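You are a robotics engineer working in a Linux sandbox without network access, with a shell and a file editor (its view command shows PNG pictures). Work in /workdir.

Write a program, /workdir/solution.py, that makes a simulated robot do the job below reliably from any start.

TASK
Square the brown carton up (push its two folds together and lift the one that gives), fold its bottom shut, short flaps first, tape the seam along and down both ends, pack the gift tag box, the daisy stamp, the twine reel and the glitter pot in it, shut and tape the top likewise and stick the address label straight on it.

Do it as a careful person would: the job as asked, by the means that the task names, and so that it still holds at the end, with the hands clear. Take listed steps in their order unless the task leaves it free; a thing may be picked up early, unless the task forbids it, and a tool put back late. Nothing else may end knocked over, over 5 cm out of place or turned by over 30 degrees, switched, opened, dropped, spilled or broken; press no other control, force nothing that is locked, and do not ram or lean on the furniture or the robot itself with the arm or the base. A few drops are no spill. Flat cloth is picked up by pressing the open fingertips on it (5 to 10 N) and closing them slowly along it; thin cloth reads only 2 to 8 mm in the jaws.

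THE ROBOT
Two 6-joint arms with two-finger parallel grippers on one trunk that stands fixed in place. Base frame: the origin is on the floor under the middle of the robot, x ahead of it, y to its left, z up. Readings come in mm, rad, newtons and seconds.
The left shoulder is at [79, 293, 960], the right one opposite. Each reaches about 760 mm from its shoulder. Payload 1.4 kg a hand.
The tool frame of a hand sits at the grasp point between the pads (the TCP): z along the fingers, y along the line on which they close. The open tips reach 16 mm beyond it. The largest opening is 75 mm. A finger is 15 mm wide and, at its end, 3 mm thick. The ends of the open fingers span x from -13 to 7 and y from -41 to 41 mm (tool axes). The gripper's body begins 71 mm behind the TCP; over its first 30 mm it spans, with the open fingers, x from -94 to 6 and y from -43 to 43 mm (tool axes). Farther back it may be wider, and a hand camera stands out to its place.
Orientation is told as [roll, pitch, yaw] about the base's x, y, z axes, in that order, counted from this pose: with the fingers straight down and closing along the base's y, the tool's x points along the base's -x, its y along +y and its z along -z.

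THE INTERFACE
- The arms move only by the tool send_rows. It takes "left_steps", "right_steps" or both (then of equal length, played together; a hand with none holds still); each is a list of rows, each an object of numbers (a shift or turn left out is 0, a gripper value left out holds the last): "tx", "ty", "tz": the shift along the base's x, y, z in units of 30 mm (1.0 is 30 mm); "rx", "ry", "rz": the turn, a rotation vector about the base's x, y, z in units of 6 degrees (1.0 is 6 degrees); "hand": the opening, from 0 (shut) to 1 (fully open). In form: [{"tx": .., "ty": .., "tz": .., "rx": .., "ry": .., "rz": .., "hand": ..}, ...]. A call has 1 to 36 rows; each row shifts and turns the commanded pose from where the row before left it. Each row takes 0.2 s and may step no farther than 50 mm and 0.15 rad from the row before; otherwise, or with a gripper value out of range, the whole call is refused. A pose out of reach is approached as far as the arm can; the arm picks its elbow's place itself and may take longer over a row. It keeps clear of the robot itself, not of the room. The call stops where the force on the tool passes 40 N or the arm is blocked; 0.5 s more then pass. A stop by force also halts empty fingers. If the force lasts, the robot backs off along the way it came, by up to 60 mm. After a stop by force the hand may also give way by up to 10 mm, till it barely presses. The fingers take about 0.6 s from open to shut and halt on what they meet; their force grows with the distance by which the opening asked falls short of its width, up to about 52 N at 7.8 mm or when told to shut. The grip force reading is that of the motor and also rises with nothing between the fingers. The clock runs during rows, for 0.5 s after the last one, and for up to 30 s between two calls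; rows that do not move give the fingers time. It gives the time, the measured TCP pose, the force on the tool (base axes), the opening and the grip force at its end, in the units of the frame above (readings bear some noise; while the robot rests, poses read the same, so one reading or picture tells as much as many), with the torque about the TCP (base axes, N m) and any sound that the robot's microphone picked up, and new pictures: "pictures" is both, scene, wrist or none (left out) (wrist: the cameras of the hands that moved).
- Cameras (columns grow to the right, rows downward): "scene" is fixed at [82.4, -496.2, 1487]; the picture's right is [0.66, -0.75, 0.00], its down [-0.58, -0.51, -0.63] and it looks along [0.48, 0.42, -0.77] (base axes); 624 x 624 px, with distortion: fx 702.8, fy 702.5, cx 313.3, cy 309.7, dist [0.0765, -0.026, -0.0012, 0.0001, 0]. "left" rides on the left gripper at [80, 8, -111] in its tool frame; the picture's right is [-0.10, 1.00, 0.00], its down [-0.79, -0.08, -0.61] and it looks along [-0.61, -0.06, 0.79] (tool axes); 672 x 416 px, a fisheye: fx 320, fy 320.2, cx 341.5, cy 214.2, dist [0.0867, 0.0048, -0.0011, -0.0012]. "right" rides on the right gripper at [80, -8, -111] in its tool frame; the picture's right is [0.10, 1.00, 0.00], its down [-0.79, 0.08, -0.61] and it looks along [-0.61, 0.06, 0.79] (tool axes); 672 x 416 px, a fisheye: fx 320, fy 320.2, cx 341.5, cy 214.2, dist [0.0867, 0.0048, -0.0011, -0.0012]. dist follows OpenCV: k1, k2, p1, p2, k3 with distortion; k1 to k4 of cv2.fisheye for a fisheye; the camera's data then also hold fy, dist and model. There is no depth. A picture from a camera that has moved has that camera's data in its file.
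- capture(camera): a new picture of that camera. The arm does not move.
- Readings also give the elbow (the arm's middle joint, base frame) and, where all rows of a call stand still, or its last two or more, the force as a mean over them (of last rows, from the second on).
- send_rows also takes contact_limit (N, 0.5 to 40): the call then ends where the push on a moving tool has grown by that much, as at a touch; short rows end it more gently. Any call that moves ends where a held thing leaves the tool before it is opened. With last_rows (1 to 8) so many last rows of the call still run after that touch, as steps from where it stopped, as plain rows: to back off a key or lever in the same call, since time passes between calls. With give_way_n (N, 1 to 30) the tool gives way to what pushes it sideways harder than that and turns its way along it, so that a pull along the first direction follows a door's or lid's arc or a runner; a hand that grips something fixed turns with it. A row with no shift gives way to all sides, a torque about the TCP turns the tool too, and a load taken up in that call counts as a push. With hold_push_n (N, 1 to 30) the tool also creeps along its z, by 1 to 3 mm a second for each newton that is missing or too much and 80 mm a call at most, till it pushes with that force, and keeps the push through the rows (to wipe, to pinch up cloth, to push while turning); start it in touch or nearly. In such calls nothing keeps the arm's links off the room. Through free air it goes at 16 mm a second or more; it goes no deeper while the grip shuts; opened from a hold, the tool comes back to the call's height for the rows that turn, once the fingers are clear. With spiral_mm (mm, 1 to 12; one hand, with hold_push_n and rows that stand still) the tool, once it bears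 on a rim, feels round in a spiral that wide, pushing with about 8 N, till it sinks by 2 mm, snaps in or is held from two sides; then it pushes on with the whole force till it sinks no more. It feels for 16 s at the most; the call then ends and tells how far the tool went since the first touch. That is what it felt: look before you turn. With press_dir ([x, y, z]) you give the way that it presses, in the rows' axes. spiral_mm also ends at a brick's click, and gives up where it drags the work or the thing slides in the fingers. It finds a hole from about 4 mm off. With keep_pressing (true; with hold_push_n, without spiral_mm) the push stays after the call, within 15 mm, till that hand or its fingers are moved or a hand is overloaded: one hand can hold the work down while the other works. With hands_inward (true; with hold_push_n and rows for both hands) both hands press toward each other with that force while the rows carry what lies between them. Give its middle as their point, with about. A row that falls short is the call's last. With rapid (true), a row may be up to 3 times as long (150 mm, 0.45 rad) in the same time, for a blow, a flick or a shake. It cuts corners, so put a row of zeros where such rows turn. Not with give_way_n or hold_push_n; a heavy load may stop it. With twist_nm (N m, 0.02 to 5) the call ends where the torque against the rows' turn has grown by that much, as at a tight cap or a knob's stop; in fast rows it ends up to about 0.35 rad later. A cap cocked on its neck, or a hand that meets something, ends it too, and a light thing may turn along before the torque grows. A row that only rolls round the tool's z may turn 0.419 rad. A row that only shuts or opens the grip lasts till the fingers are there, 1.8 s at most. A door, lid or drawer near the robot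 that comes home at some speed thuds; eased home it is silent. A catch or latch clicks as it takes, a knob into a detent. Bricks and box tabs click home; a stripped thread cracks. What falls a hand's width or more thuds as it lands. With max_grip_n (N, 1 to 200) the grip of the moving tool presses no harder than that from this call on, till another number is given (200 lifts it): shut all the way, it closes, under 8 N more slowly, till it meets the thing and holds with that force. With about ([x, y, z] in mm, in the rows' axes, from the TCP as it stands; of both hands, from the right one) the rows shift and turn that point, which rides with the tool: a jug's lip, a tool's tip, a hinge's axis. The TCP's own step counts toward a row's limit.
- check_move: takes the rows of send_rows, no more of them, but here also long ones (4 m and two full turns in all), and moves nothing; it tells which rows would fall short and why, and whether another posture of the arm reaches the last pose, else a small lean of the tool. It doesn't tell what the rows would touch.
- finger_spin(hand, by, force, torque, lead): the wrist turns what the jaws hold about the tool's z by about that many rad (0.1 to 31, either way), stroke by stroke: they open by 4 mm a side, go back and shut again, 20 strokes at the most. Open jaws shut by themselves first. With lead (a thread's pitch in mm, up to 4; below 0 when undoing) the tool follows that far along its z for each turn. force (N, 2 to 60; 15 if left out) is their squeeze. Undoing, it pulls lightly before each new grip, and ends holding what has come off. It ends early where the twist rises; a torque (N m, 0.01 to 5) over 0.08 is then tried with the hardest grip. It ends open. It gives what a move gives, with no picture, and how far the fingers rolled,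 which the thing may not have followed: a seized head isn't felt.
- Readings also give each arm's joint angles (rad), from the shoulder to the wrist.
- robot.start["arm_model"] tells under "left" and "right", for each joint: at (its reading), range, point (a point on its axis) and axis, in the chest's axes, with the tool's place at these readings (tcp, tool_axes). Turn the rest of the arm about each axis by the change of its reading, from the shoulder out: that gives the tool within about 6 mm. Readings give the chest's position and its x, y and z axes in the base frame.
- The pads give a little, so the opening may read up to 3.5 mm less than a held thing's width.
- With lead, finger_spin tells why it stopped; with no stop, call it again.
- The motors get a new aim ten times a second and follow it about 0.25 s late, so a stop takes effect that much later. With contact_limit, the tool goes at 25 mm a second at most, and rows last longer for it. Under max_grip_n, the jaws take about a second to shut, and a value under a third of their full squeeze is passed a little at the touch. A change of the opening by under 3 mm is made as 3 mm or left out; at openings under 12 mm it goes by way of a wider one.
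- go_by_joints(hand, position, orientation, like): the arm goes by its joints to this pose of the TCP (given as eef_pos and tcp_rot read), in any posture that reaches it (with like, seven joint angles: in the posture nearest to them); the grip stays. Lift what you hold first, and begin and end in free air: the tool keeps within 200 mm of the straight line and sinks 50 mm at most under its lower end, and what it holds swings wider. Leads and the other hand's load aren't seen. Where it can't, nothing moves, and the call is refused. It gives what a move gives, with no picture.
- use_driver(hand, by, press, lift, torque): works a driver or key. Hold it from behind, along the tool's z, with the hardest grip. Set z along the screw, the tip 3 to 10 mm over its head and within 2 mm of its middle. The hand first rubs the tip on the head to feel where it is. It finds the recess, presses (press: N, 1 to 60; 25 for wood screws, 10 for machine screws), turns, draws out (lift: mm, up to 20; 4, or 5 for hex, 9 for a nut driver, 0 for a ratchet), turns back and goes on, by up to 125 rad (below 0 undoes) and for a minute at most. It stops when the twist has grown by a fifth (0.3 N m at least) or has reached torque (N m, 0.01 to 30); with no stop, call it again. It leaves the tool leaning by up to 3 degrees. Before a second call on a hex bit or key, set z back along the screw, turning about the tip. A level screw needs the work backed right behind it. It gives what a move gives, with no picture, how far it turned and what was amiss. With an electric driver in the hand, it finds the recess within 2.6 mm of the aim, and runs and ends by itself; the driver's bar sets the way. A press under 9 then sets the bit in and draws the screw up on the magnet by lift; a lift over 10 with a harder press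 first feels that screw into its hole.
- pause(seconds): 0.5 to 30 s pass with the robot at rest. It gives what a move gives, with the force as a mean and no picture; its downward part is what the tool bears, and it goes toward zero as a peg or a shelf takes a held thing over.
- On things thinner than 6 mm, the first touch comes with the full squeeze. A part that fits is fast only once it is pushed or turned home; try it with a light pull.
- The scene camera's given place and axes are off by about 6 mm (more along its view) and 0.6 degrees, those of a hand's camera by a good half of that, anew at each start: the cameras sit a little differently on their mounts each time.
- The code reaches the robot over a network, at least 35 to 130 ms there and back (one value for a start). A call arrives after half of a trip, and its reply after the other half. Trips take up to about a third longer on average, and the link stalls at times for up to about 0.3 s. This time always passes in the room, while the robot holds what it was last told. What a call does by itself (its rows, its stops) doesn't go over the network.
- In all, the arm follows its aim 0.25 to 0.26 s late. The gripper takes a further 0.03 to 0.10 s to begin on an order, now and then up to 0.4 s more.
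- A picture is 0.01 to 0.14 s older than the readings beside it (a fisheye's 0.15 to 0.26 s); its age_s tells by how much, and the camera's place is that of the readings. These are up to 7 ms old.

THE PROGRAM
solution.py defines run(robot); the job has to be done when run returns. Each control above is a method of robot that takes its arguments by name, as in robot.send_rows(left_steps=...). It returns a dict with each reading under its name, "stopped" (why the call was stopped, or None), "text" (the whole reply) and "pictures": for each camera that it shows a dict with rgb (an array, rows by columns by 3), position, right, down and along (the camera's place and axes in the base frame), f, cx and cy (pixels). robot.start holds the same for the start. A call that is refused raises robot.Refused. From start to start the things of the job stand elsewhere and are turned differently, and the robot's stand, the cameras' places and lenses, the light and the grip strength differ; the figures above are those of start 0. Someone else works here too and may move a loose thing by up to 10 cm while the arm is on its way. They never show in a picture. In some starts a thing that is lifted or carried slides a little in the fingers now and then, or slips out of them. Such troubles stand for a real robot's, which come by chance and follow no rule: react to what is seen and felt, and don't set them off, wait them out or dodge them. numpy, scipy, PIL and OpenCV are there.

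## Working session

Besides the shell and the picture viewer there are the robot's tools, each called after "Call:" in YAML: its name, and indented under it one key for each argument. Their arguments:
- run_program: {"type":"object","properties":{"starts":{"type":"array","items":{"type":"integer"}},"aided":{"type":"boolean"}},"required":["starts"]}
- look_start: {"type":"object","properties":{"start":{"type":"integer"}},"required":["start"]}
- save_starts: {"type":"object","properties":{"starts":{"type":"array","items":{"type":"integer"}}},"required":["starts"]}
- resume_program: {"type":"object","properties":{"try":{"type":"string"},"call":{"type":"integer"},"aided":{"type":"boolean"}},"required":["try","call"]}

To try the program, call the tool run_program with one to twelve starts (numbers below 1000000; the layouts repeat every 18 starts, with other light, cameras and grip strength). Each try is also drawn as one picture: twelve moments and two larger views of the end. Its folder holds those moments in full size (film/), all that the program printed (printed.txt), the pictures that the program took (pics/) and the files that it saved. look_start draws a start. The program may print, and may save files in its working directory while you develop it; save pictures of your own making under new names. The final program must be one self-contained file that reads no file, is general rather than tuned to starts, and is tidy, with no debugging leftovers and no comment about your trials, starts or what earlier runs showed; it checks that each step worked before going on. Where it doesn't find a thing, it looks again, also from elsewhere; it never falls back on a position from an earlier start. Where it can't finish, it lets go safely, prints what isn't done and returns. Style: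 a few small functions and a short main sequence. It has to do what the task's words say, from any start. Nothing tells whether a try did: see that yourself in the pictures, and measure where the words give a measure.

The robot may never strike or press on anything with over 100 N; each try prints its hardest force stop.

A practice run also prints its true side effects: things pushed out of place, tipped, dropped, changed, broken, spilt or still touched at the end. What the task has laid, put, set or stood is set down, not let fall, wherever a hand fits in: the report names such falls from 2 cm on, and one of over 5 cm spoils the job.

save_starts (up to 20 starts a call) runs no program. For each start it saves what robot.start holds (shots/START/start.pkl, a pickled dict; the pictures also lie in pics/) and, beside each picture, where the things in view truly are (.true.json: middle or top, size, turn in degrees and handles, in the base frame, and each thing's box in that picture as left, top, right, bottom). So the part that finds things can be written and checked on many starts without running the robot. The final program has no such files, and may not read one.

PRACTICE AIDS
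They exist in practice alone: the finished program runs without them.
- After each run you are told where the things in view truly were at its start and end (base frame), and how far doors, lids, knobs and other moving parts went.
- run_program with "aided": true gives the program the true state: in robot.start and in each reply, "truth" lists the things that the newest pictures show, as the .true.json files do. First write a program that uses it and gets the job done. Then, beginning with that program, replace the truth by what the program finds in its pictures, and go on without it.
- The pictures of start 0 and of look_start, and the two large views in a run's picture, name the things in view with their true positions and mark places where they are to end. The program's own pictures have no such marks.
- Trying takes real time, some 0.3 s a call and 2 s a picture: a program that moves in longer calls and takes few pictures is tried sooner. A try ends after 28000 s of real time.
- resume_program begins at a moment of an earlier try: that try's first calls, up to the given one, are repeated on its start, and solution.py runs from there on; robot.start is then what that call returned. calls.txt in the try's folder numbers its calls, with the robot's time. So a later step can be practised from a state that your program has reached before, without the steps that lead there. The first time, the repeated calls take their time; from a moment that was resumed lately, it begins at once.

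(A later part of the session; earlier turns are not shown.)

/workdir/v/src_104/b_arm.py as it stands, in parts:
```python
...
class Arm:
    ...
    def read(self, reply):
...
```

```bash
cd /workdir; for s in 55 60 63 66 76 61 83 70; do echo "== $s"; awk '/===== turn the carton/{f=1} /===== pack/{f=0} f' runs/104_start$s/log.txt | grep -v "CHECKP\|approach\|plan " | cut -c1-190 | head -32; done
```

```text
== 55
[406] ===== turn the carton over
[407]   fit 18 [(-1, np.int64(234), np.int64(10))]
[407] located [ 444.7 -122.4  867. ] shear -0.7 moved [0. 0.] err [12. -8.  1.] -0.6 tilt 90 flaps [90. 90. 90. 90.] 
[407] rehearsed trial [0] 2.6
[412]   fit 18 [(-1, np.int64(140), np.int64(4))]
[416] play 5.645102653977621
[417] play 0.19149880047238943
[418]     [ 380. -174.  866.] -40.0 90 bb90 fb90 lb93 rb91 lw89 r [-2.4  1.9 -2.8] [2.3 2.7 0. ] l [ 2.  -0.6 -1.3] [-2.3 -2.7  0. ]
[419]     [ 380. -173.  866.] -39.0 89 bb90 fb90 lb93 rb91 lw89 r [-0.9 -0.7 -4.8] [1.9 2.9 0.3] l [-1.8 -3.3  4.8] [-1.9 -2.9 -0.8]
[421]     [ 381. -172.  866.] -38.0 90 bb90 fb90 lb92 rb90 lw89 r [ 0.8  0.  -3.4] [ 2.   3.3 -0.9] l [ 1.9  1.8 -0.2] [-2.1 -2.9 -0.3]
[422]     [ 384. -167.  866.] -37.0 90 bb90 fb90 lb92 rb90 lw89 r [-3.6 -2.  -0.5] [ 1.9  3.3 -0.9] l [14.7  8.3  5.7] [-1.8 -2.9 -1. ]
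[423]     [ 388. -162.  866.] -37.0 90 bb90 lb92 fb90 rb90 lw89 r [-2.7 -2.5 -1.2] [ 1.4  3.1 -0.2] l [8.6 6.5 4.7] [-0.6 -3.  -1.6]
[424]     [ 391. -156.  866.] -37.0 90 bb90 lb92 fb90 rb90 lw89 r [-1.  -1.3 -2.9] [0.9 2.6 0.4] l [2.  4.3 6.6] [ 0.2 -2.9 -2.2]
[425]     [ 397. -147.  866.] -37.0 90 bb90 fb90 lb92 rb90 lw89 r [-1.1 -1.8 -3.3] [0.6 2.3 0.7] l [-0.   1.3  8.7] [ 0.5 -2.5 -2.5]
[426]     [ 402. -137.  866.] -37.0 90 fb90 bb90 lb92 rb90 lw89 r [-0.3 -1.9 -5.3] [0.4 1.8 1. ] l [-1.4 -0.2  5.3] [ 0.7 -2.1 -2.7]
[427]     [ 405. -132.  866.] -37.0 90 fb90 lb92 bb90 rb90 lw89 76.0 [-1.1 -3.3  3.9] [ 1.5 -1.2 -7.1]
[428]     [ 404. -134.  866.] -37.0 90 fb90 lb92 bb90 rb90 lw89 82.0 [-3.9 -1.3 -8.8] [4.6 2.5 4.8]
[429]     [ 402. -143.  866.] -37.0 90 fb90 lb92 bb90 rb90 ft5 lw89 87.0 [ -5.4   1.8 -18.9] [-1.8  1.   1.3]
[430]     [ 398. -148.  866.] -37.0 89 fb90 lb92 bb90 rb90 ft8 lw89 90.0 [ -5.    3.  -25.2] [-0.1  0.7  1.4]
[431]     [ 403. -142.  866.] -37.0 90 fb90 lb92 bb90 rb90 lw89 90.0 [-1.5  0.1  2.5] [ 2.  -0.1  2.1]
[434]   fit 18 [(1, np.int64(172), np.int64(85))]
[434]   fit 114 [(1, np.int64(172), np.int64(85)), (0, np.int64(236), np.int64(34)), (-2, np.int64(222), np.int64(23)), (1, np.int64(187), np.int64(37))]
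[434] located [462.  -89.9 867. ] shear -1.7 moved [ 60.  169.6] err [11.4 -8.2  1. ] 0.4 tilt 90 flaps [90. 90. 90. 90.] 
[434] TROUBLE the carton did not turn over persist/turn_over/expect
[435]     [ 403. -142.  866.] -37.0 90  trouble
[442]   fit 18 [(-2, np.int64(222), np.int64(21))]
[442] located [461.9 -89.9 867. ] shear -1.7 moved [0. 0.] err [11.5 -8.2  1. ] 0.5 tilt 90 flaps [90. 90. 90. 90.] lw89
[442] rehearsed trial [0] 2.8
[448]   fit 18 [(-2, np.int64(128), np.int64(15))]
[453] play 6.275910272099264
[454] play 0.38456381502300957
[455]     [ 401. -144.  866.] -36.0 90 bb90 fb90 lb92 rb90 lw89 r [ 0.5 -0.4  0.7] [2.1 2.8 0. ] l [-0.8  0.1 -1.3] [-2.1 -2.8  0. ]
== 60
[388] ===== turn the carton over
[389]   fit 18 [(-1, np.int64(179), np.int64(67))]
[389]   fit 114 [(-1, np.int64(179), np.int64(67)), (-1, np.int64(179), np.int64(67))]
[389] located [ 445.6 -115.7  867. ] shear -0.8 moved [0.1 0.1] err [-4.3 -1.2  1. ] -0.7 tilt 90 flaps [90. 90. 90. 90.] 
[389] rehearsed trial [0] 2.2
[395]   fit 18 [(-1, np.int64(142), np.int64(54))]
[395]   fit 114 [(-1, np.int64(142), np.int64(54)), (-1, np.int64(142), np.int64(54))]
[399] play 5.290258031184473
[400] play 0.3119078221159851
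[401]     [ 397. -172.  866.] -42.0 90 bb90 fb90 lb90 rb90 lw88 r [-2.2  0.3 -2.1] [2.3 2.6 0. ] l [-0.8 -0.8 -1.5] [-2.3 -2.6  0. ]
[402]     [ 402. -174.  866.] -39.0 88 bb90 fb90 lb90 rb90 lw88 r [-0.3 -2.6 -4.6] [2.1 2.8 0.4] l [-0.8 -4.7  7.4] [-2.1 -2.7 -0.7]
[404]     [ 404. -173.  866.] -39.0 90 bb90 fb90 lb90 rb90 lw88 r [-2.8 -1.7 -2.6] [ 2.6  2.8 -0.6] l [12.9 12.3  0.9] [-2.3 -2.7 -0.4]
[405]     [ 410. -169.  866.] -38.0 90 bb90 fb90 lb90 rb90 lw88 r [-6.8 -1.7 -3.1] [ 2.3  2.8 -0.3] l [14.7  9.7  6.1] [-1.6 -2.8 -1.3]
[406]     [ 415. -165.  866.] -38.0 90 bb90 fb90 lb90 rb90 lw88 r [-4.3 -3.1 -2.5] [1.7 2.8 0.2] l [10.   7.7  6.3] [-0.5 -2.9 -2. ]
[407]     [ 420. -159.  866.] -37.0 90 bb90 fb90 rb90 lb90 lw88 r [-3.  -3.4 -3.3] [1.1 2.4 0.8] l [5.2 4.3 7.2] [ 0.3 -2.8 -2.5]
[408]     [ 427. -152.  866.] -35.0 90 bb90 fb90 rb90 lb90 lw88 r [-0.5 -4.1 -4.7] [0.7 1.9 1.3] l [1.  2.6 6.8] [ 0.9 -2.5 -2.8]
[409]     [ 434. -143.  866.] -34.0 90 fb90 rb90 bb90 lb90 lw88 r [-2.9 -2.2 -7.6] [0.5 1.2 1.7] l [-0.9 -1.3 13.4] [ 1.1 -2.1 -3.1]
[410]     [ 436. -140.  866.] -34.0 90 fb90 rb90 bb90 lb90 lw88 76.0 [-3.   0.   4.9] [-0.2 -0.6 -9.7]
[411]     [ 432. -146.  866.] -34.0 90 fb90 rb90 bb90 lb90 ft4 lw88 82.0 [-5.1 -1.  -5.8] [3.9 3.  5.8]
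[412]     [ 427. -154.  865.] -34.0 89 fb90 rb90 bb90 lb90 ft10 lw88 87.0 [ -5.9   0.6 -16.3] [ 0.1 -0.6  2.4]
[413]     [ 425. -157.  865.] -34.0 88 fb90 rb90 bb90 lb90 ft10 lw88 90.0 [ -6.7   2.5 -24.9] [ 1.1 -0.3  3. ]
[414]     [ 430. -148.  866.] -34.0 90 fb90 rb90 bb90 lb90 lw88 90.0 [0.6 0.8 0.6] [ 0.7 -1.6  3.5]
[417]   fit 18 [(-1, np.int64(214), np.int64(45))]
[417]   fit 114 [(-1, np.int64(214), np.int64(45)), (-1, np.int64(207), np.int64(53)), (-1, np.int64(182), np.int64(63)), (-1, np.int64(189), np.int64(50))]
[417] located [470.2 -86.4 793. ] shear -0.8 moved [ 47.7 173.6] err [ -3.7  -1.4 -73. ] -0.1 tilt 90 flaps [0. 0. 0. 0.] 
== 63
[417] ===== turn the carton over
[418]   fit 18 [(0, np.int64(238), np.int64(33))]
[418] located [ 457.1 -114.7  867. ] shear 0.2 moved [0.1 0. ] err [ 1.3 -5.4  1. ] -0.6 tilt 90 flaps [90. 90. 90. 90.] 
[418] rehearsed trial [0] 2.0
[424]   fit 18 [(0, np.int64(214), np.int64(24))]
[428] play 7.2384494104335255
[429] play 0.933207197263804
[430]     [ 401. -168.  866.] -42.0 90 bb90 fb90 lb91 rb91 lw90 r [-0.9  0.3 -2. ] [2.4 2.6 0. ] l [ 0.4 -1.3 -1. ] [-2.4 -2.6  0. ]
[431]     [ 401. -169.  866.] -41.0 90 bb90 fb90 lb91 rb90 lw90 r [ 1.9 -2.7 -4. ] [2.2 2.7 0.4] l [-1.  -5.3  7.5] [-2.1 -2.8 -0.7]
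[433]     [ 404. -174.  866.] -40.0 87 bb90 fb90 lb91 rb90 lw90 r [ 3.9 -2.6 -5.4] [ 2.8  2.6 -0.6] l [-5.2 -6.2  2.3] [-2.  -3.  -0.4]
[436]     [ 408. -170.  866.] -39.0 90 bb90 fb90 lb91 rb90 lw90 r [-4.3 -0.3  1.3] [ 2.7  2.8 -0.9] l [12.  10.1 -1.1] [ 0.1 -3.7 -1.4]
[437]     [ 412. -167.  866.] -39.0 90 bb90 fb90 lb91 rb90 lw90 r [-3.1 -1.  -1.6] [ 2.   2.6 -0.1] l [2.5 2.3 7.6] [ 1.1 -3.7 -2.3]
[438]     [ 416. -162.  866.] -38.0 90 bb90 fb90 rb90 lb91 lw90 r [-2.8 -2.1 -4.4] [1.5 2.3 0.4] l [-0.4  2.5  6.2] [ 1.5 -3.5 -2.6]
[439]     [ 422. -156.  866.] -37.0 90 bb90 fb90 rb90 lb91 lw90 r [-2.3 -1.2 -4.4] [1.2 2.  0.7] l [-0.3 -0.4  8.4] [ 1.6 -3.1 -2.9]
[440]     [ 427. -147.  866.] -36.0 90 fb90 bb90 rb90 lb91 lw90 r [-2.  -1.2 -6.2] [0.9 1.6 1. ] l [-2.7 -1.5  7.7] [ 1.8 -2.9 -3. ]
[441]     [ 431. -143.  866.] -35.0 90 fb90 rb90 bb90 lb91 lw90 76.0 [-2.  -2.1  0.6] [ -0.4  -1.5 -10.7]
[442]     [ 429. -145.  866.] -35.0 90 fb90 rb90 bb90 lb91 lw90 82.0 [ -3.3   1.5 -10.2] [4.9 1.6 3.3]
[443]     [ 424. -152.  866.] -35.0 90 fb90 rb90 bb90 lb91 ft6 lw90 87.0 [ -4.3   3.1 -20.2] [ 1.9 -1.2  1.9]
[444]     [ 423. -154.  866.] -35.0 89 fb90 rb90 bb90 lb91 ft8 lw90 90.0 [ -6.6   4.1 -27.5] [ 1.2 -1.1  2. ]
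[445]     [ 426. -148.  866.] -35.0 90 fb90 rb90 bb90 lb91 lw90 90.0 [ 0.6 -2.1  4.7] [ 2.1 -0.6  1.8]
[448]   fit 18 [(-1, np.int64(215), np.int64(37))]
[448] located [ 455.9 -111.5  818.5] shear -0.6 moved [22.6 10.1] err [29.2 37.  29.2] -0.6 tilt 90 flaps [0. 0. 0. 0.] 
[452]   fit 18 [(-1, np.int64(218), np.int64(40))]
[454] pinched [0.0]
[454] TROUBLE the fingers missed the flap persist/turn_over/stand_up/pinch/expect
[455]     [ 404. -176.  866.] -36.0 90 bb90 rb90 lb91 fb90 lw90 trouble
[462]   fit 18 [(-1, np.int64(205), np.int64(49))]
[462]   fit 114 [(-1, np.int64(205), np.int64(49)), (-1, np.int64(203), np.int64(51))]
[462] located [ 433.8 -139.   818.5] shear -1.1 moved [35.3  0.9] err [28.5 37.9 29.2] -0.5 tilt 90 flaps [0. 0. 0. 0.] 
[466]   fit 18 [(-1, np.int64(200), np.int64(50))]
[466]   fit 114 [(-1, np.int64(200), np.int64(50)), (-1, np.int64(200), np.int64(50))]
[468] pinched [0.0]
== 66
[423] ===== turn the carton over
[424]   fit 18 [(-2, np.int64(219), np.int64(23))]
[424] located [ 447.8 -122.8  867. ] shear -2.1 moved [0. 0.] err [ 1.5 -3.9  1. ] 0.1 tilt 90 flaps [90. 90. 90. 90.] 
[424] rehearsed trial [3] 2.7
[432]   fit 18 [(-3, np.int64(113), np.int64(18))]
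[432]   fit 114 [(-3, np.int64(113), np.int64(18)), (-3, np.int64(113), np.int64(18))]
[434] play 6.94009641599267
[435] play 0.2454514935447269
[436]     [ 391. -178.  867.] -41.0 90 bb90 fb90 lb96 rb91 lw88 r [-1.4  0.4 -2.1] [2.3 2.6 0. ] l [-0.7 -0.  -2.2] [-2.3 -2.6  0. ]
[437]     [ 392. -174.  866.] -37.0 88 bb90 fb90 lb96 rb91 lw88 r [-1.2  0.6 -4.7] [2.  2.8 0.4] l [-1.1 -1.5  2. ] [-2.  -2.8 -0.7]
[440]     [ 395. -168.  866.] -33.0 87 bb90 fb90 lb96 rb91 lw88 r [-2.1  0.9 -7.1] [ 1.9  4.1 -2.4] l [-4.3 -6.4  4.5] [-2.4 -2.8 -0.3]
[441]     [ 396. -160.  865.] -32.0 80 bb90 fb90 lb96 rb91 ft-3 lw88 r [ 1.1  0.8 -5.5] [ 1.6  4.  -2. ] l [-7.8 -6.2 -2.1] [-2.3 -2.7 -0.5]
[444]     [432. -94. 866.] -27.0 90 fb90 lb96 bb90 rb91 lw88 r [-0.  -3.5  0.2] [ 1.6  3.7 -1.2] l [14.3  5.6 -2.1] [-0.9 -2.  -1.9]
[445]     [432. -94. 866.] -27.0 90 fb90 lb96 bb90 rb91 lw88 r [-3.5 -2.1 -2.4] [ 1.3  3.1 -0.4] l [ 2.8  0.1 13.7] [ 0.6 -1.8 -2.7]
[446]     [432. -94. 866.] -27.0 90 fb90 lb96 bb90 rb91 lw88 r [-1.8 -2.7 -2.3] [0.7 2.6 0. ] l [-1.9 -1.6 10.8] [ 1.1 -1.9 -2.7]
[447]     [432. -94. 866.] -27.0 90 fb90 lb96 bb90 rb91 lw88 r [-0.5 -2.  -5.6] [0.4 1.8 0.4] l [-1.6 -2.   7.5] [ 1.1 -1.8 -2.7]
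[448]     [431. -95. 866.] -27.0 90 fb90 lb96 bb90 rb91 lw88 76.0 [-0.6 -2.3  2.8] [-0.1 -1.8 -9.2]
[449]     [ 427. -103.  866.] -27.0 87 fb90 lb96 bb90 rb91 ft4 lw88 82.0 [  0.3   0.5 -10. ] [ 1.8  1.4 -0.1]
[450]     [ 423. -111.  865.] -27.0 84 fb90 lb96 bb90 rb91 ft6 lw88 87.0 [  1.5   4.6 -20.4] [0.3 2.5 0.6]
[451]     [ 420. -118.  863.] -27.0 82 fb90 lb96 bb90 rb91 ft8 lw88 90.0 [  2.7   8.3 -27.5] [0.3 2.2 0.5]
[452]     [437. -84. 866.] -28.0 90 fb90 lb96 bb90 rb91 lw88 90.0 [2.2 1.5 0.8] [0.2 1.6 1.8]
[455]   fit 18 [(-1, np.int64(101), np.int64(159))]
[455]   fit 114 [(-1, np.int64(101), np.int64(159)), (0, np.int64(225), np.int64(31)), (-3, np.int64(219), np.int64(36)), (-3, np.int64(215), np.int64(50))]
[455] located [476.2 -21.4 867. ] shear -2.8 moved [ 84.3 171.8] err [ 0.5 -3.6  1. ] 0.5 tilt 90 flaps [90. 90. 90. 90.] 
[455] TROUBLE the carton did not turn over persist/turn_over/expect
[456]     [437. -84. 866.] -28.0 90  trouble
[463]   fit 18 [(-3, np.int64(220), np.int64(35))]
[463] located [476.2 -21.3 867. ] shear -2.8 moved [0.1 0.1] err [ 0.6 -3.6  1. ] 0.6 tilt 90 flaps [90. 90. 90. 90.] 
[463] rehearsed trial [3] 2.9
[468]   fit 18 [(-3, np.int64(104), np.int64(42))]
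[468]   fit 114 [(-3, np.int64(104), np.int64(42)), (-3, np.int64(104), np.int64(42))]
[473] play 8.30219593405193
== 76
[404] ===== turn the carton over
[405]   fit 18 [(-1, np.int64(205), np.int64(55))]
[405]   fit 114 [(-1, np.int64(205), np.int64(55)), (-1, np.int64(205), np.int64(55))]
[405] located [ 455.  -128.3  867. ] shear -1.3 moved [0. 0.] err [-6.4  4.7  1. ] -0.8 tilt 90 flaps [90. 90. 90. 90.] lw88
[405] rehearsed trial [0] 2.7
[412]   fit 18 [(-1, np.int64(212), np.int64(29))]
[415] play 5.098245758545244
[416] play 0.3541539628960417
[417]     [ 406. -191.  866.] -42.0 90 bb90 fb90 lb95 rb91 lw88 r [-0.4  0.3  0.7] [2.3 2.6 0. ] l [ 0.7 -0.6 -0.2] [-2.3 -2.6  0. ]
[418]     [ 408. -194.  866.] -39.0 89 bb90 fb90 lb95 rb91 lw88 r [ 0.7 -2.2 -2. ] [2.1 2.7 0.7] l [-1.5 -4.2  5.5] [-2.1 -2.8 -0.7]
[419]     [ 410. -196.  866.] -38.0 87 bb90 fb90 lb95 rb91 lw88 r [ 2.9 -3.2 -8.2] [2.1 2.6 1. ] l [-5.5 -6.7  5.4] [-1.9 -2.8 -0.9]
[422]     [ 414. -191.  866.] -38.0 90 bb90 fb90 lb95 rb91 lw88 r [-2.6 -0.9 -2.9] [ 2.5  3.1 -0.3] l [13.4 11.4  0.2] [-0.  -3.4 -1.8]
[423]     [ 416. -189.  866.] -38.0 90 bb90 fb90 lb95 rb91 lw88 r [-3.3 -2.9 -4. ] [ 2.1  3.  -0. ] l [ 3.4  2.  10.3] [ 1.  -3.4 -2.7]
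[424]     [ 421. -184.  866.] -37.0 90 bb90 fb90 rb91 lb95 lw88 r [-3.2 -2.6 -4.6] [1.7 2.8 0.4] l [-0.8  0.5 10.3] [ 1.4 -3.3 -2.9]
[425]     [ 425. -177.  866.] -37.0 90 bb90 fb90 rb90 lb95 lw88 r [-1.6 -3.8 -5.3] [1.3 2.5 0.7] l [-1.7  0.4 10.6] [ 1.5 -3.1 -3.1]
[426]     [ 432. -168.  866.] -36.0 90 fb90 bb90 rb90 lb95 lw88 r [-3.5 -2.6 -7.1] [1.  1.8 1.1] l [-2.2 -1.3  7.5] [ 1.6 -2.8 -3.2]
[427]     [ 434. -165.  866.] -35.0 90 fb90 bb90 rb90 lb95 lw88 76.0 [-2.6 -2.8  3.2] [-0.8 -0.1 -9.1]
[428]     [ 428. -173.  866.] -36.0 90 fb90 bb90 rb90 lb95 ft6 lw88 82.0 [-3.  -1.9 -7.6] [5.  2.3 5.4]
[429]     [ 423. -181.  865.] -36.0 89 fb90 bb90 rb90 lb95 ft11 lw88 87.0 [ -4.    2.1 -18.9] [ 1.3 -1.5  1. ]
[430]     [ 421. -184.  864.] -36.0 87 fb90 bb90 rb90 lb95 ft12 lw88 90.0 [ -3.9   4.5 -25.5] [ 1.8 -0.9  1.5]
[431]     [ 429. -171.  866.] -36.0 90 fb90 rb90 bb90 lb95 lw88 90.0 [-1.1 -0.9  1.7] [ 1.1 -1.1  1.4]
[434]   fit 18 [(-3, np.int64(162), np.int64(68))]
[434]   fit 114 [(-3, np.int64(162), np.int64(68)), (-3, np.int64(160), np.int64(59)), (-1, np.int64(215), np.int64(43)), (-1, np.int64(142), np.int64(60))]
[434] located [ 470.3 -105.8  867. ] shear -1.2 moved [ 61.3 173.1] err [-5.1  4.1  1. ] -0.0 tilt 90 flaps [90. 90. 90. 90.] lb95 lw88
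[434] TROUBLE the carton did not turn over persist/turn_over/expect
[435]     [ 429. -171.  866.] -36.0 90 lb95 lw88 trouble
[442]   fit 18 [(-1, np.int64(216), np.int64(42))]
[442]   fit 114 [(-1, np.int64(216), np.int64(42)), (-1, np.int64(216), np.int64(42))]
[442] located [ 470.3 -106.   867. ] shear -1.2 moved [0.2 0. ] err [-5.2  4.   1. ] -0.1 tilt 90 flaps [90. 90. 90. 90.] lb95 lw88
[442] rehearsed trial [0] 2.7
[446]   fit 18 [(-1, np.int64(189), np.int64(43))]
[446]   fit 114 [(-1, np.int64(189), np.int64(43)), (-1, np.int64(189), np.int64(43))]
== 61
[437] ===== turn the carton over
[438]   fit 18 [(-1, np.int64(213), np.int64(48))]
[438]   fit 114 [(-1, np.int64(213), np.int64(48)), (-1, np.int64(213), np.int64(48))]
[438] located [ 462.  -128.7  867. ] shear -0.6 moved [0. 0.] err [ 9.  -1.2  1. ] -1.1 tilt 90 flaps [90. 90. 90. 90.] lw88
[438] rehearsed trial [0] 0.7
[447]   fit 18 [(0, np.int64(184), np.int64(43))]
[447]   fit 114 [(0, np.int64(184), np.int64(43)), (0, np.int64(184), np.int64(43))]
[452] play 7.392589657039027
[453] play 0.6216468351625144
[454]     [ 399. -184.  866.] -43.0 90 bb90 fb90 lb94 rb91 lw88 r [-2.1  0.2 -1.4] [2.4 2.6 0. ] l [-3.4  0.5 -3. ] [-2.4 -2.6  0. ]
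[457]     [ 400. -190.  866.] -41.0 86 bb90 fb90 lb94 rb91 lw88 r [ 0.4 -2.2 -3.2] [ 2.6  2.5 -0.3] l [-1.5 -3.2  8.6] [-3.1 -2.2  0.9]
[458]     [ 406. -197.  863.] -39.0 76 bb90 fb90 lb94 rb91 lw88 r [ 0.6 -0.8 -4.2] [ 2.6  2.4 -0.1] l [-4.1  0.5 -7.6] [-3.2 -2.1  0.9]
[459]     [ 410. -199.  849.] -38.0 59 fb90 bb90 lb94 rb90 lw88 r [ 2.3 -1.   4.8] [ 2.5  2.4 -0.1] l [ 0.1  4.2 -6.6] [-3.2 -1.7  0.1]
[462]     [ 423. -204.  835.] -35.0 48 fb90 bb90 lb94 rb90 lw88 r [-2.1  0.9  6.2] [1.3 1.  2.3] l [ 4.   3.5 -7.2] [-2.4 -0.8 -1.4]
[463]     [ 429. -204.  827.] -33.0 43 fb90 bb90 lb94 rb90 lw88 r [-0.3  0.6 -1.9] [0.5 0.3 3.5] l [-1.6 -2.9 -3.4] [-1.8 -0.4 -2.1]
[464]     [ 436. -204.  806.] -31.0 32 fb90 bb90 lb94 rb90 lw88 r [ 1.5  1.9 -0.7] [0.3 0.1 3.6] l [-3.5 -1.9 -2.1] [-1.5 -0.  -2.5]
[465]     [ 443. -192.  786.] -31.0 22 fb90 bb90 lb93 rb90 lw88 r [ 1.3  0.4 -0.4] [ 0.2 -0.   3.7] l [-0.8 -0.5 -6.6] [-1.4  0.5 -2.7]
[466]     [ 448. -181.  768.] -33.0 14 fb90 bb90 lb93 rb90 ft4 lw88 76.0 [-1.3 -0.2 -2.7] [3.  2.  7.9]
[467]     [ 456. -170.  756.] -33.0 7 fb90 bb90 lb93 rb90 ft2 lw88 82.0 [-4.7 -1.9 -5.1] [6.8 4.1 4.3]
[468]     [ 457. -170.  758.] -34.0 7 fb90 bb90 lb93 rb90 ft2 lw88 87.0 [-12.   -1.9 -17.7] [ 1.3 -3.4  3.7]
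[469]     [ 458. -179.  744.] -35.0 3 fb90 bb90 lb93 rb90 ft3 lw88 90.0 [ -7.1   2.2 -11.9] [-0.4 -2.9  2.9]
[470]     [ 459. -175.  742.] -34.0 0 fb90 bb90 lb93 rb90 lw88 90.0 [-3.8  0.3  7.9] [ 3.5 -1.1  3.9]
[473]   fit 18 [(1, np.int64(234), np.int64(33))]
[473] located [ 467.4 -177.5  818.5] shear 0.9 moved [11.3  4.7] err [ 7.4 -1.8 -0.2] -0.9 tilt 0 flaps [0. 0. 0. 0.] 
[477]   fit 18 [(1, np.int64(230), np.int64(32))]
[479] pinched [2.7]
[480]     [512. -77. 801.] -30.0 77 bb90 lb91 rb90 lw88 raised [ 5.5 -1.8  7.2]
[481]     [509. -91. 793.] -30.0 90 bb90 lb91 bt3 lw88 stood [-1.3 -6.7 -6.5]
[485]   fit 18 [(3, np.int64(180), np.int64(1))]
[485] located [ 482.1 -163.   793. ] shear 2.9 moved [9.9 0.3] err [ 8.7 -3.   1. ] -0.5 tilt 90 flaps [0. 0. 0. 0.] bb90 lb91 lw88
== 83
[413] ===== turn the carton over
[414]   fit 18 [(0, np.int64(231), np.int64(21))]
[414] located [ 465.8 -128.8  867. ] shear -0.1 moved [0. 0.] err [4.  3.5 1. ] -1.4 tilt 90 flaps [90. 90. 90. 90.] 
[414] rehearsed trial [0] 2.5
[419]   fit 18 [(0, np.int64(216), np.int64(19))]
[422] play 6.723953549805717
[423] play 1.2240385841987358
[424]     [ 406. -192.  866.] -42.0 90 bb90 fb90 lb90 rb90 lw89 r [ 0.1  0.3 -1.5] [2.4 2.6 0. ] l [ 0.   0.1 -1.7] [-2.4 -2.6  0. ]
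[426]     [ 409. -194.  866.] -39.0 85 bb90 fb90 lb90 rb90 lw89 r [ 1.3 -1.3 -2.6] [2.4 2.6 0.1] l [-1.3 -3.3  7.2] [-2.3 -2.7 -0.2]
[427]     [ 414. -196.  865.] -37.0 80 bb90 fb90 lb90 rb90 lw89 r [ 0.8 -0.2 -5.3] [2.3 2.5 0.3] l [-3.6 -4.7  5.3] [-2.3 -2.6 -0.3]
[428]     [ 418. -195.  858.] -35.0 67 bb90 fb90 lb90 rb90 lw89 r [ 2.   1.1 -1.9] [2.2 2.6 0.2] l [-3.4 -0.8 -4.9] [-2.3 -2.4 -0.5]
[429]     [ 427. -189.  838.] -33.0 50 fb90 bb90 lb90 rb90 lw89 r [ 0.8 -0.3  5.3] [2.1 2.5 0.3] l [ 1.1  2.2 -8.4] [-2.3 -1.9 -1.1]
[430]     [ 437. -184.  821.] -29.0 39 fb90 bb90 lb90 rb90 lw89 r [-0.3  0.4  6.9] [1.6 1.8 1.3] l [ 3.1  3.7 -7.2] [-1.9 -1.4 -1.8]
[431]     [ 444. -177.  804.] -25.0 30 fb90 bb90 lb90 rb90 lw89 r [-1.2  1.7  4.4] [0.9 0.9 2.1] l [ 4.8  2.3 -6.7] [-1.4 -0.7 -2.5]
[432]     [ 450. -166.  785.] -26.0 22 fb90 bb90 lb90 rb90 ft3 lw89 r [-1.4  1.9  2.5] [0.4 0.2 2.5] l [ 1.9 -1.3 -6. ] [-0.8 -0.1 -2.9]
[433]     [ 452. -156.  769.] -28.0 15 fb90 bb90 lb90 rb90 ft4 lw89 76.0 [ 2.6 -0.  -4.3] [3.2 2.4 8.5]
[434]     [ 458. -144.  756.] -28.0 7 fb90 bb90 lb90 rb90 ft2 lw89 82.0 [ 0.7 -2.2 -6.1] [6.9 4.9 5.9]
[435]     [ 459. -144.  758.] -30.0 7 fb90 bb90 lb90 rb90 lw89 87.0 [ -5.9  -1.8 -18.1] [ 1.9 -1.9  5.2]
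[436]     [ 456. -160.  750.] -31.0 7 fb90 bb90 lb90 rb90 ft5 lw89 90.0 [ -1.5   3.1 -18.2] [ 0.3 -1.2  5.3]
[437]     [ 457. -154.  742.] -32.0 0 fb90 lb90 rb90 bb90 lw89 90.0 [1.4 0.4 1.4] [ 3.3 -0.2  5.2]
[440]   fit 18 [(1, np.int64(190), np.int64(37))]
[440]   fit 114 [(1, np.int64(190), np.int64(37)), (1, np.int64(190), np.int64(37)), (-2, np.int64(189), np.int64(79)), (0, np.int64(168), np.int64(47))]
[440] located [ 462.5 -151.5  818.5] shear 1.1 moved [20.3  6.2] err [ 4.2  3.3 -0.2] 0.1 tilt 0 flaps [0. 0. 0. 0.] 
[444]   fit 18 [(1, np.int64(185), np.int64(36))]
[444]   fit 114 [(1, np.int64(185), np.int64(36)), (1, np.int64(185), np.int64(36))]
[446] pinched [2.6]
[447]     [502. -43. 801.] -26.0 76 bb90 rb90 bt-2 lw89 raised [ 3.2 -1.8  6.3]
[448]     [498. -60. 792.] -25.0 90 bb90 rb90 bt10 lw89 stood [ 0.6 -3.  -4.9]
[453]   fit 18 [(2, np.int64(119), np.int64(32))]
[453]   fit 114 [(2, np.int64(119), np.int64(32)), (2, np.int64(119), np.int64(32)), (-1, np.int64(131), np.int64(56))]
[453] located [ 472.4 -122.2  793. ] shear 1.6 moved [10.6  0.7] err [2.8 4.2 1. ] -1.0 tilt 90 flaps [0. 0. 0. 0.] bb90 lb90 lw89
== 70
[378] ===== turn the carton over
[379]   fit 18 [(0, np.int64(207), np.int64(66))]
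[379]   fit 114 [(0, np.int64(207), np.int64(66)), (0, np.int64(207), np.int64(66))]
[379] located [ 459.4 -147.3  867. ] shear -0.5 moved [0.1 0. ] err [ 1.7 -9.   1. ] -1.2 tilt 90 flaps [90. 90. 90. 90.] 
[379] rehearsed trial [0] 0.9
[384]   fit 18 [(-1, np.int64(115), np.int64(35))]
[384]   fit 114 [(-1, np.int64(115), np.int64(35)), (-1, np.int64(115), np.int64(35))]
[388] play 6.023235948166998
[389] play -0.6446757580005902
[390]     [ 401. -191.  866.] -45.0 90 bb90 fb90 lb90 rb90 lw88 r [-1.8  0.6 -2.8] [2.5 2.4 0. ] l [-1.7 -0.4 -1.3] [-2.5 -2.4  0. ]
[393]     [ 401. -197.  866.] -44.0 85 bb90 fb90 lb90 rb90 lw88 r [ 0.4 -1.6 -2.9] [ 2.7  2.4 -0.7] l [-0.4 -3.7  8.7] [-2.5 -2.6  0.5]
[394]     [ 406. -203.  864.] -42.0 78 bb90 fb90 lb90 rb90 lw88 r [ 0.2 -1.7 -3.8] [ 2.6  2.4 -0.5] l [-4.1  0.3 -5.3] [-2.4 -2.6  0.3]
[395]     [ 413. -208.  852.] -40.0 61 bb90 fb90 lb90 rb90 lw88 r [-0.4 -0.3  2.6] [ 2.5  2.3 -0.4] l [ 0.4  3.  -7.2] [-2.5 -2.2 -0.3]
[396]     [ 422. -212.  838.] -37.0 50 fb90 bb90 rb90 lb90 lw88 r [-1.7  0.5  3.2] [2.1 2.  0.5] l [ 0.8  1.1 -2.8] [-2.2 -1.7 -1.1]
[397]     [ 431. -212.  822.] -34.0 39 fb90 bb90 lb90 rb90 lw88 r [-1.9  0.5  2.8] [1.5 1.5 1.3] l [ 5.2  1.1 -3.5] [-1.8 -1.4 -1.7]
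[398]     [ 439. -212.  805.] -32.0 31 fb90 bb90 rb90 lb90 lw88 r [-2.   1.2  0.2] [0.8 0.9 2. ] l [ 3.3 -0.1 -3.3] [-1.  -1.1 -2.2]
[399]     [ 444. -201.  785.] -32.0 21 fb90 bb90 rb90 lb90 lw88 r [ 0.3  1.  -0.2] [0.3 0.5 2.2] l [ 0.3 -2.  -1.9] [-0.3 -0.8 -2.5]
[400]     [ 449. -190.  771.] -33.0 15 fb90 bb90 lb90 rb90 ft3 lw88 76.0 [ 0.2 -2.5 -3.5] [2.7 0.3 5.8]
[401]     [ 456. -178.  755.] -34.0 7 fb90 bb90 lb90 rb90 ft3 lw88 82.0 [-1.5 -4.4 -0.6] [5.8 3.4 4.6]
[402]     [ 457. -178.  757.] -35.0 7 fb90 bb90 lb90 rb90 lw88 87.0 [ -7.4  -3.5 -13.9] [ 0.1 -3.4  2.8]
[403]     [ 453. -190.  747.] -37.0 5 fb90 bb90 lb90 rb90 ft5 lw88 90.0 [ -2.4  -0.4 -11.3] [ 0.1 -2.   2.3]
[404]     [ 453. -185.  742.] -39.0 0 fb90 rb90 bb90 lb90 lw88 90.0 [ 0.7 -1.2  4. ] [ 2.4 -1.5  1.8]
[407]   fit 18 [(2, np.int64(232), np.int64(18))]
[407] located [ 455.7 -196.3  818.5] shear 2.0 moved [15.2  6.3] err [ 0.6 -9.6 -0.2] 0.4 tilt 0 flaps [0. 0. 0. 0.] 
[410]   fit 18 [(2, np.int64(227), np.int64(17))]
[412] pinched [2.6]
[413]     [516. -88. 802.] -32.0 77 bb90 rb90 lw88 raised [ 3.2 -2.8  8.5]
[414]     [ 510. -101.  792.] -33.0 90 bb90 rb90 bt10 lw88 stood [ 0.1 -6.  -5.6]
[419]   fit 18 [(2, np.int64(179), np.int64(6))]
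[419] located [ 474.3 -175.2  793. ] shear 2.3 moved [13.   0.7] err [-0.5 -9.2  1. ] 0.0 tilt 90 flaps [0. 0. 0. 0.] bb90 lb90 lw88
```

```bash
cd /workdir; for r in 095 096 097 098 099 100 101 102 104; do for d in runs/${r}_*; do [ -f $d/log.txt ] && grep -q "===== turn the carton" $d/log.txt && { echo -n "$d: "; awk '/===== turn the carton/{f=1} /===== pack/{f=0} f' $d/log.txt | grep "play\|plan .*tip_over\| r \[" | head -9 | awk '/play/{printf "play %.1f ", $3} /plan/{printf "%s %s %s; ", $3,$4,$5} / r \[/{match($0,/\] -?[0-9.]+ [0-9]+ /); s=substr($0,RSTART+2,RLENGTH-2); split(s,a," "); printf "%s ", a[2]}'; echo; }; done; done; diff <(sed -n '/^def tip_over/,$p' v/src_101/f_c_fold.py) <(sed -n '/^def tip_over/,$p' src/f_c_fold.py); diff v/src_101/b_arm.py src/b_arm.py; diff v/src_101/c_rig.py src/c_rig.py
```

```text
runs/095_start10: right 97.3 1.8; left 78.0 5.2; 
runs/095_start11: right 98.2 2.7; left 74.6 3.9; 
runs/095_start16: right 98.0 2.5; left 73.9 3.8; 
runs/095_start6: right 98.2 2.7; left 75.1 4.6; 
runs/100_start12: right 98.5 3.0; left 76.6 4.8; 
runs/100_start2: right 97.3 1.8; left 76.7 4.8; 
runs/100_start3: right 98.1 2.6; left 75.0 3.9; 
runs/100_start7: right 98.2 2.7; left 75.6 4.7; 
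runs/100_start9: right 97.9 2.4; left 75.8 4.7; 
runs/101_start18: right 98.4 2.9; left 75.6 3.9; 90 83 74 66 53 44 33 
runs/101_start21: right 97.5 2.0; left 74.2 3.8; 90 88 84 77 53 41 33 
runs/101_start26: right 97.4 1.9; left 73.5 3.8; 90 85 79 68 52 42 33 
runs/101_start28: right 96.7 1.7; left 77.9 5.1; 90 87 81 71 58 48 37 
runs/101_start30: right 96.4 1.5; left 76.8 4.8; 90 90 90 90 90 90 90 
runs/101_start35: right 98.3 2.8; left 74.3 3.8; 90 85 81 66 51 40 31 
runs/102_start36: right 98.3 2.8; left 75.4 3.8; play 4.1 play 0.8 90 85 71 61 48 
runs/102_start40: right 98.4 2.9; left 75.4 3.9; play 6.7 play 0.3 90 85 73 68 50 
runs/102_start46: right 96.7 1.7; left 77.6 4.8; play 5.5 play 0.6 90 83 78 67 55 
runs/102_start51: right 98.4 2.9; left 74.8 3.9; play 4.7 play 0.5 90 83 70 62 48 
runs/104_start55: right 98.1 2.6; left 76.6 4.8; play 5.6 play 0.2 90 89 90 90 90 
runs/104_start60: right 97.7 2.2; left 75.3 4.6; play 5.3 play 0.3 90 88 90 90 90 
runs/104_start61: right 98.1 2.6; left 73.7 3.8; play 7.4 play 0.6 90 86 76 59 48 
runs/104_start63: right 97.5 2.0; left 74.9 4.6; play 7.2 play 0.9 90 90 87 90 90 
runs/104_start66: right 98.2 2.7; left 76.9 4.8; play 6.9 play 0.2 90 88 87 80 90 
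runs/104_start70: right 97.9 2.4; left 72.5 3.5; play 6.0 play -0.6 90 85 78 61 50 
runs/104_start76: right 98.2 2.7; left 75.0 4.6; play 5.1 play 0.4 90 89 87 90 90 
runs/104_start83: right 98.2 2.7; left 74.6 3.9; play 6.7 play 1.2 90 85 80 67 50 
25a26,30
>     for _ in range(2):
>         rig.go({arm: [(plan[3], forces[arm][3])] for arm, plan in plans.items()}, speed=10)
>         play = (left.lag()[0] - right.lag()[0]) @ normals[0]
>         note("play", play)
>         plans[left][2:-1, :3, 3] -= np.clip(play, 0, 8) * normals[2:-1]
106c106
<             self.push = push * min(self.strength(q, unit(push)) / np.linalg.norm(push), 1)
---
>             self.push = push * min((self.strength(q, unit(push)) - self.weight * unit(push)[2]) / np.linalg.norm(push), 1)
119c119
<         return 72 / np.maximum(give - 2.5, 2.5)
---
>         return 60 / np.maximum(give - 3.1, 2.05)
21c21
<         self.or_else = []  # Other ways in which the carton may have come to lie.
---
>         self.or_else, self.unsure = [], []  # Other ways in which the carton may have come to lie, and flaps to be measured anew.
31a32,34
>     def heard(self, sound):
>         return sound in self.sounds
> 
82c85
<             n = int(max(far[0] / speed, far[1] / min(speed / 3, 6.5), far[2] / 3)) + 1
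---
>             n = int(max(far[0] / speed, far[1] / min(speed / 3, 6.5), far[2] / min(speed / 2.5, 3))) + 1
115a119
>             self.expect(all(np.linalg.norm(short) < 45 for short, _ in lags.values()), "a hand has lost its work")
117a122,126
>     def worked_on(self, angles):
>         """Notes the angles at which upper flaps should come to rest."""
>         self.carton.folds.update({(*flap, 1): angle for flap, angle in angles.items()})
>         self.unsure = list(angles)
> 
153,154c162,163
<     def park(self, *arms):
<         self.move({arm: pose((270, -arm.sign * 300, 1010), turn(Y, -15) @ DOWN) for arm in arms}, speed=45)
---
>     def park(self, arm, out=0):
>         self.travel(arm, pose(arm.base, turn(Z, -arm.sign * out)) @ pose((210, 0, 50), turn(Y, -15) @ DOWN), speed=45)
195a205
>             arm.q = arm.joints(arm.told(arm.goal))[0]
202c212
<         arm.goal = goal
---
>         self.move({arm: goal})
```

```bash
cd /workdir; sed -n 395,408p runs/104_start60/trace.txt | cut -c1-260; ls runs/104_start60 runs/104_start60/pics | head -70 | tr '\n' ' '; cat dev/sheet.py | head -40
```

```text
395 t=783.3 capture [('camera', 'scene')] turn_over/tip_over/approach/look stopped=None  
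396 t=786.8 send_rows [('right_steps', 3), ('left_steps', 3)] turn_over/tip_over/move stopped=None L [514.3, -34.2, 892.0] F[8.0, -2.2, -0.9] w0.0 R [371.3, -190.8, 892.1] F[-3.3, -2.2, 4.4] w0.0 
397 t=787.6 send_rows [('right_steps', 1), ('left_steps', 1)] turn_over/tip_over/move stopped=None L [512.0, -32.2, 891.7] F[5.1, -1.1, -1.3] w0.0 R [369.6, -189.7, 889.5] F[0.8, -0.1, -0.4] w0.0 
398 t=788.5 send_rows [('right_steps', 1), ('left_steps', 1)] turn_over/tip_over/move stopped=None L [514.9, -33.5, 897.2] F[8.6, -0.8, -1.5] w0.0 R [370.7, -191.1, 892.2] F[1.4, -0.3, -5.6] w0.0 
399 t=789.5 send_rows [('right_steps', 2), ('left_steps', 2)] turn_over/tip_over stopped=None L [506.5, -42.5, 897.7] F[8.1, 0.4, 0.1] w0.0 R [376.9, -186.2, 892.7] F[-4.1, -2.1, 2.9] w0.0 
400 t=790.4 send_rows [('right_steps', 1), ('left_steps', 1)] turn_over/tip_over stopped=None L [506.0, -42.6, 897.8] F[8.6, 1.2, -0.6] w0.0 R [376.9, -186.1, 892.8] F[-4.8, -3.4, 2.3] w0.0 
401 t=791.2 send_rows [('right_steps', 1), ('left_steps', 1)] turn_over/tip_over/work stopped=None L [505.6, -42.7, 897.8] F[8.9, 2.1, -1.1] w0.0 R [376.9, -186.1, 892.8] F[-5.0, -2.8, 3.0] w0.0 
402 t=792.5 send_rows [('right_steps', 3), ('left_steps', 3)] turn_over/tip_over/work stopped=None L [504.7, -41.4, 912.6] F[0.2, 3.8, -2.9] w0.0 R [381.3, -190.3, 892.4] F[-5.0, 0.3, -0.8] w0.0 
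403 t=793.8 send_rows [('right_steps', 3), ('left_steps', 3)] turn_over/tip_over/work stopped=None L [507.9, -44.9, 934.3] F[-3.1, 6.8, -1.8] w0.0 R [385.0, -193.3, 889.5] F[-6.7, -1.0, 6.9] w0.0 
404 t=794.6 send_rows [('right_steps', 1), ('left_steps', 1)] turn_over/tip_over/work stopped=None L [488.7, -63.2, 939.2] F[4.6, -3.3, -2.2] w0.0 R [392.2, -196.3, 883.7] F[-2.8, -0.1, 1.5] w0.0 
405 t=795.7 send_rows [('right_steps', 2), ('left_steps', 2)] turn_over/tip_over/work stopped=None L [485.4, -67.8, 949.0] F[-0.2, 0.5, -1.6] w0.0 R [405.4, -198.5, 873.0] F[-2.1, -0.9, 2.8] w0.0 
406 t=796.9 send_rows [('right_steps', 2), ('left_steps', 2)] turn_over/tip_over/work stopped=None L [486.5, -75.5, 955.7] F[-6.8, 4.1, -2.6] w0.0 R [413.2, -197.8, 857.9] F[-2.1, -0.3, 1.7] w0.0 
407 t=798.1 send_rows [('right_steps', 3), ('left_steps', 3)] turn_over/tip_over/work stopped=None L [488.8, -83.4, 956.3] F[-1.9, 1.3, -1.0] w0.0 R [423.9, -195.9, 840.8] F[-2.8, 1.1, 1.0] w0.0 
408 t=799.4 send_rows [('right_steps', 3), ('left_steps', 3)] turn_over/tip_over/work stopped=None L [490.0, -93.6, 951.2] F[-5.0, 2.8, -0.1] w0.0 R [433.2, -190.7, 821.5] F[-3.4, -1.0, 4.8] w0.0 
runs/104_start60: calls.txt ck_0.pkl ck_1.pkl ck_2.pkl ck_3.pkl ck_4.pkl ck_5.pkl ck_6.pkl ck_7.pkl ck_8.pkl ck_9.pkl film film.png held.pkl log.txt pics printed.txt solution.py trace.txt truth.pkl v_0061_find_gun.pkl v_0062_find_feeder.pkl v_0063_find_tray.pkl v_0064_find_box.pkl v_0065_find_stamp.pkl v_0066_find_reel.pkl v_0067_find_pot.pkl v_0068_carton.pkl v_0086_carton.pkl v_0087_carton.pkl v_0100_carton.pkl v_0101_carton.pkl v_0113_carton.pkl v_0114_carton.pkl v_0125_bent.pkl v_0130_carton.pkl v_0160_folded.pkl v_0166_carton.pkl v_0175_bent.pkl v_0180_carton.pkl v_0205_folded.pkl v_0212_carton.pkl v_0213_carton.pkl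 v_0228_carton.pkl v_0234_find_gun.pkl v_0245_find_gun.pkl v_0254_bent.pkl v_0259_carton.pkl v_0268_bent.pkl v_0273_carton.pkl v_0295_pressed.pkl v_0299_carton.pkl v_0300_carton.pkl v_0305_find_gun.pkl v_0329_wall.pkl v_0330_carton.pkl v_0340_corner.pkl v_0347_along.pkl v_0348_carton.pkl v_0371_down.pkl v_0377_cut.pkl v_0387_carton.pkl v_0389_carton.pkl v_0417_carton.pkl v_0418_carton.pkl v_0424_trouble.pkl v_0432_carton.pkl v_0440_trouble.pkl v_0448_carton.pkl from common import *
# sheet.py RUN pattern [crop] [size] [cols]
d=rundir(sys.argv[1]);pats=sys.argv[2].split(',')
fs=[]
for f in sorted(glob.glob(d+'/v_*.pkl')):
    n=int(os.path.basename(f)[2:6])
    for p in pats:
        if (('-' in p and int(p.split('-')[0])<=n<=int(p.split('-')[1])) if '-' in p else (n==int(p) if p.isdigit() else p in os.path.basename(f))): fs.append(f);break
crop=[int(x) for x in sys.argv[3].split(',')] if len(sys.argv)>3 else [60,60,560,560]
size=int(sys.argv[4]) if len(sys.argv)>4 else 380
cols=int(sys.argv[5]) if len(sys.argv)>5 else 4
g=load();ims=[]
for f in fs[:24]:
    v=loadview(g,f);im=v.rgb.copy()
    if os.environ.get('DRAW') and (v.info.get('seen') or v.info['carton']):
        c=v.info.get('seen') or v.info['carton'];b=c.blocks();o,p,_,_=g['outline'](v,b)
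        for px in v.project(g['on_blocks'](b,o,p)): cv2.circle(im,tuple(map(int,px)),1,(0,255,255),-1)
    if im.shape[0]==624: im=im[crop[1]:crop[3],crop[0]:crop[2]]
    im=cv2.resize(im,(size,int(size*im.shape[0]/im.shape[1])),interpolation=cv2.INTER_AREA if size<im.shape[1] else cv2.INTER_CUBIC)
    cv2.putText(im,os.path.basename(f)[2:-4],(3,14),0,.5,(255,255,0),1);ims.append(im)
save('a',grid(ims,min(cols,len(ims))));print(d,len(fs))
```

```bash
cd /workdir; cat dev/ck.py dev/common.py; python3 - <<'E'
import re
for s in (55,60,63,66,76,61,83,70):
    t=open(f'/workdir/runs/104_start{s}/calls.txt').read().splitlines()
    print(t[400][:300]); break
E
```

```text
from dry import *
def from_ck(run,k):
    n,real=pickle.load(open(rundir(run)+f'/ck_{k}.pkl','rb'))
    rig=Dry.__new__(Dry);vars(rig).update(vars(real));rig.robot=None;rig.top=True;rig.worst=99
    return rig
if __name__=='__main__':
    rig=from_ck(sys.argv[1],sys.argv[2]);VERB[0]=len(sys.argv)>4
    print('carton',fmt(rig.carton.T),'gun',fmt(rig.places['gun']),'leaflet',fmt(inv(rig.mat)@rig.places['leaflet']))
    try:
        for words,f in STEPS[int(sys.argv[2]):int(sys.argv[3])+1]: LOG.append('|'+f.__name__);f(rig)
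    except Trouble as e: print(e)
    print(' '.join(LOG))
import sys,glob,pickle,json,os
sys.path.insert(0,'/workdir')
def load(*parts):
    import types
    m=sys.modules['job']=types.ModuleType('job');g=m.__dict__
    for f in sorted(glob.glob('/workdir/src/*.py')):
        if not parts or os.path.basename(f)[0] in parts:
            exec(compile(open(f).read(),f,'exec'),g)
    return g
import numpy as np,cv2
def start(s): return pickle.load(open(f'/workdir/shots/{s}/start.pkl','rb'))
def truth(s):
    seen={}
    for c in ['scene','left','right']:
        for t in json.load(open(f'/workdir/shots/{s}/pics/000_{c}.true.json'))['things']: seen[t['name']]=t
    return seen
def pic(path):
    d=json.load(open(path[:-4]+'.json')); d['rgb']=cv2.imread(path)[...,::-1].copy(); return d
def save(name,im,f=1):
    if im.ndim==2: im=np.dstack([im]*3)
    if f!=1: im=cv2.resize(im,None,fx=f,fy=f,interpolation=cv2.INTER_CUBIC if f>1 else cv2.INTER_AREA)
    cv2.imwrite('/workdir/v/'+name+'.png',np.clip(im,0,255).astype(np.uint8)[...,::-1])
def grid(ims,cols):
    h=max(i.shape[0] for i in ims);w=max(i.shape[1] for i in ims)
    ims=[np.pad(i if i.ndim==3 else np.dstack([i]*3),((0,h-i.shape[0]),(0,w-i.shape[1]),(0,0))) for i in ims]
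    while len(ims)%cols: ims.append(ims[0]*0)
    return np.vstack([np.hstack(ims[i:i+cols]) for i in range(0,len(ims),cols)])
np.set_printoptions(precision=2,suppress=True,linewidth=160)
def lastrun(): return sorted(glob.glob('/workdir/runs/*'),key=os.path.getmtime)[-1]
def snapview(View,run,k):
    d=lastrun() if run=='last' else '/workdir/runs/'+run
    s=pickle.load(open(sorted(glob.glob(d+'/s_*.pkl'))[k],'rb')); v=View.__new__(View); v.__dict__.update(s['view']); v.info=s; return v
def rundir(r):
    r,s=(str(r).split(':')+['*'])[:2]
    return sorted(glob.glob('/workdir/runs/%s_start%s'%('*' if r=='last' else '%03d'%int(r),s)),key=os.path.getmtime)[-1]
def loadview(g,f):
    s=pickle.load(open(f,'rb'));v=g['View'].__new__(g['View']);vars(v).update(s['view']);v.info=s
    v.rgb=cv2.imdecode(v.rgb,1)[...,::-1].copy();v.clear=np.float32(cv2.imdecode(v.clear,0)/255);return v
401 877.0 s send_rows
```

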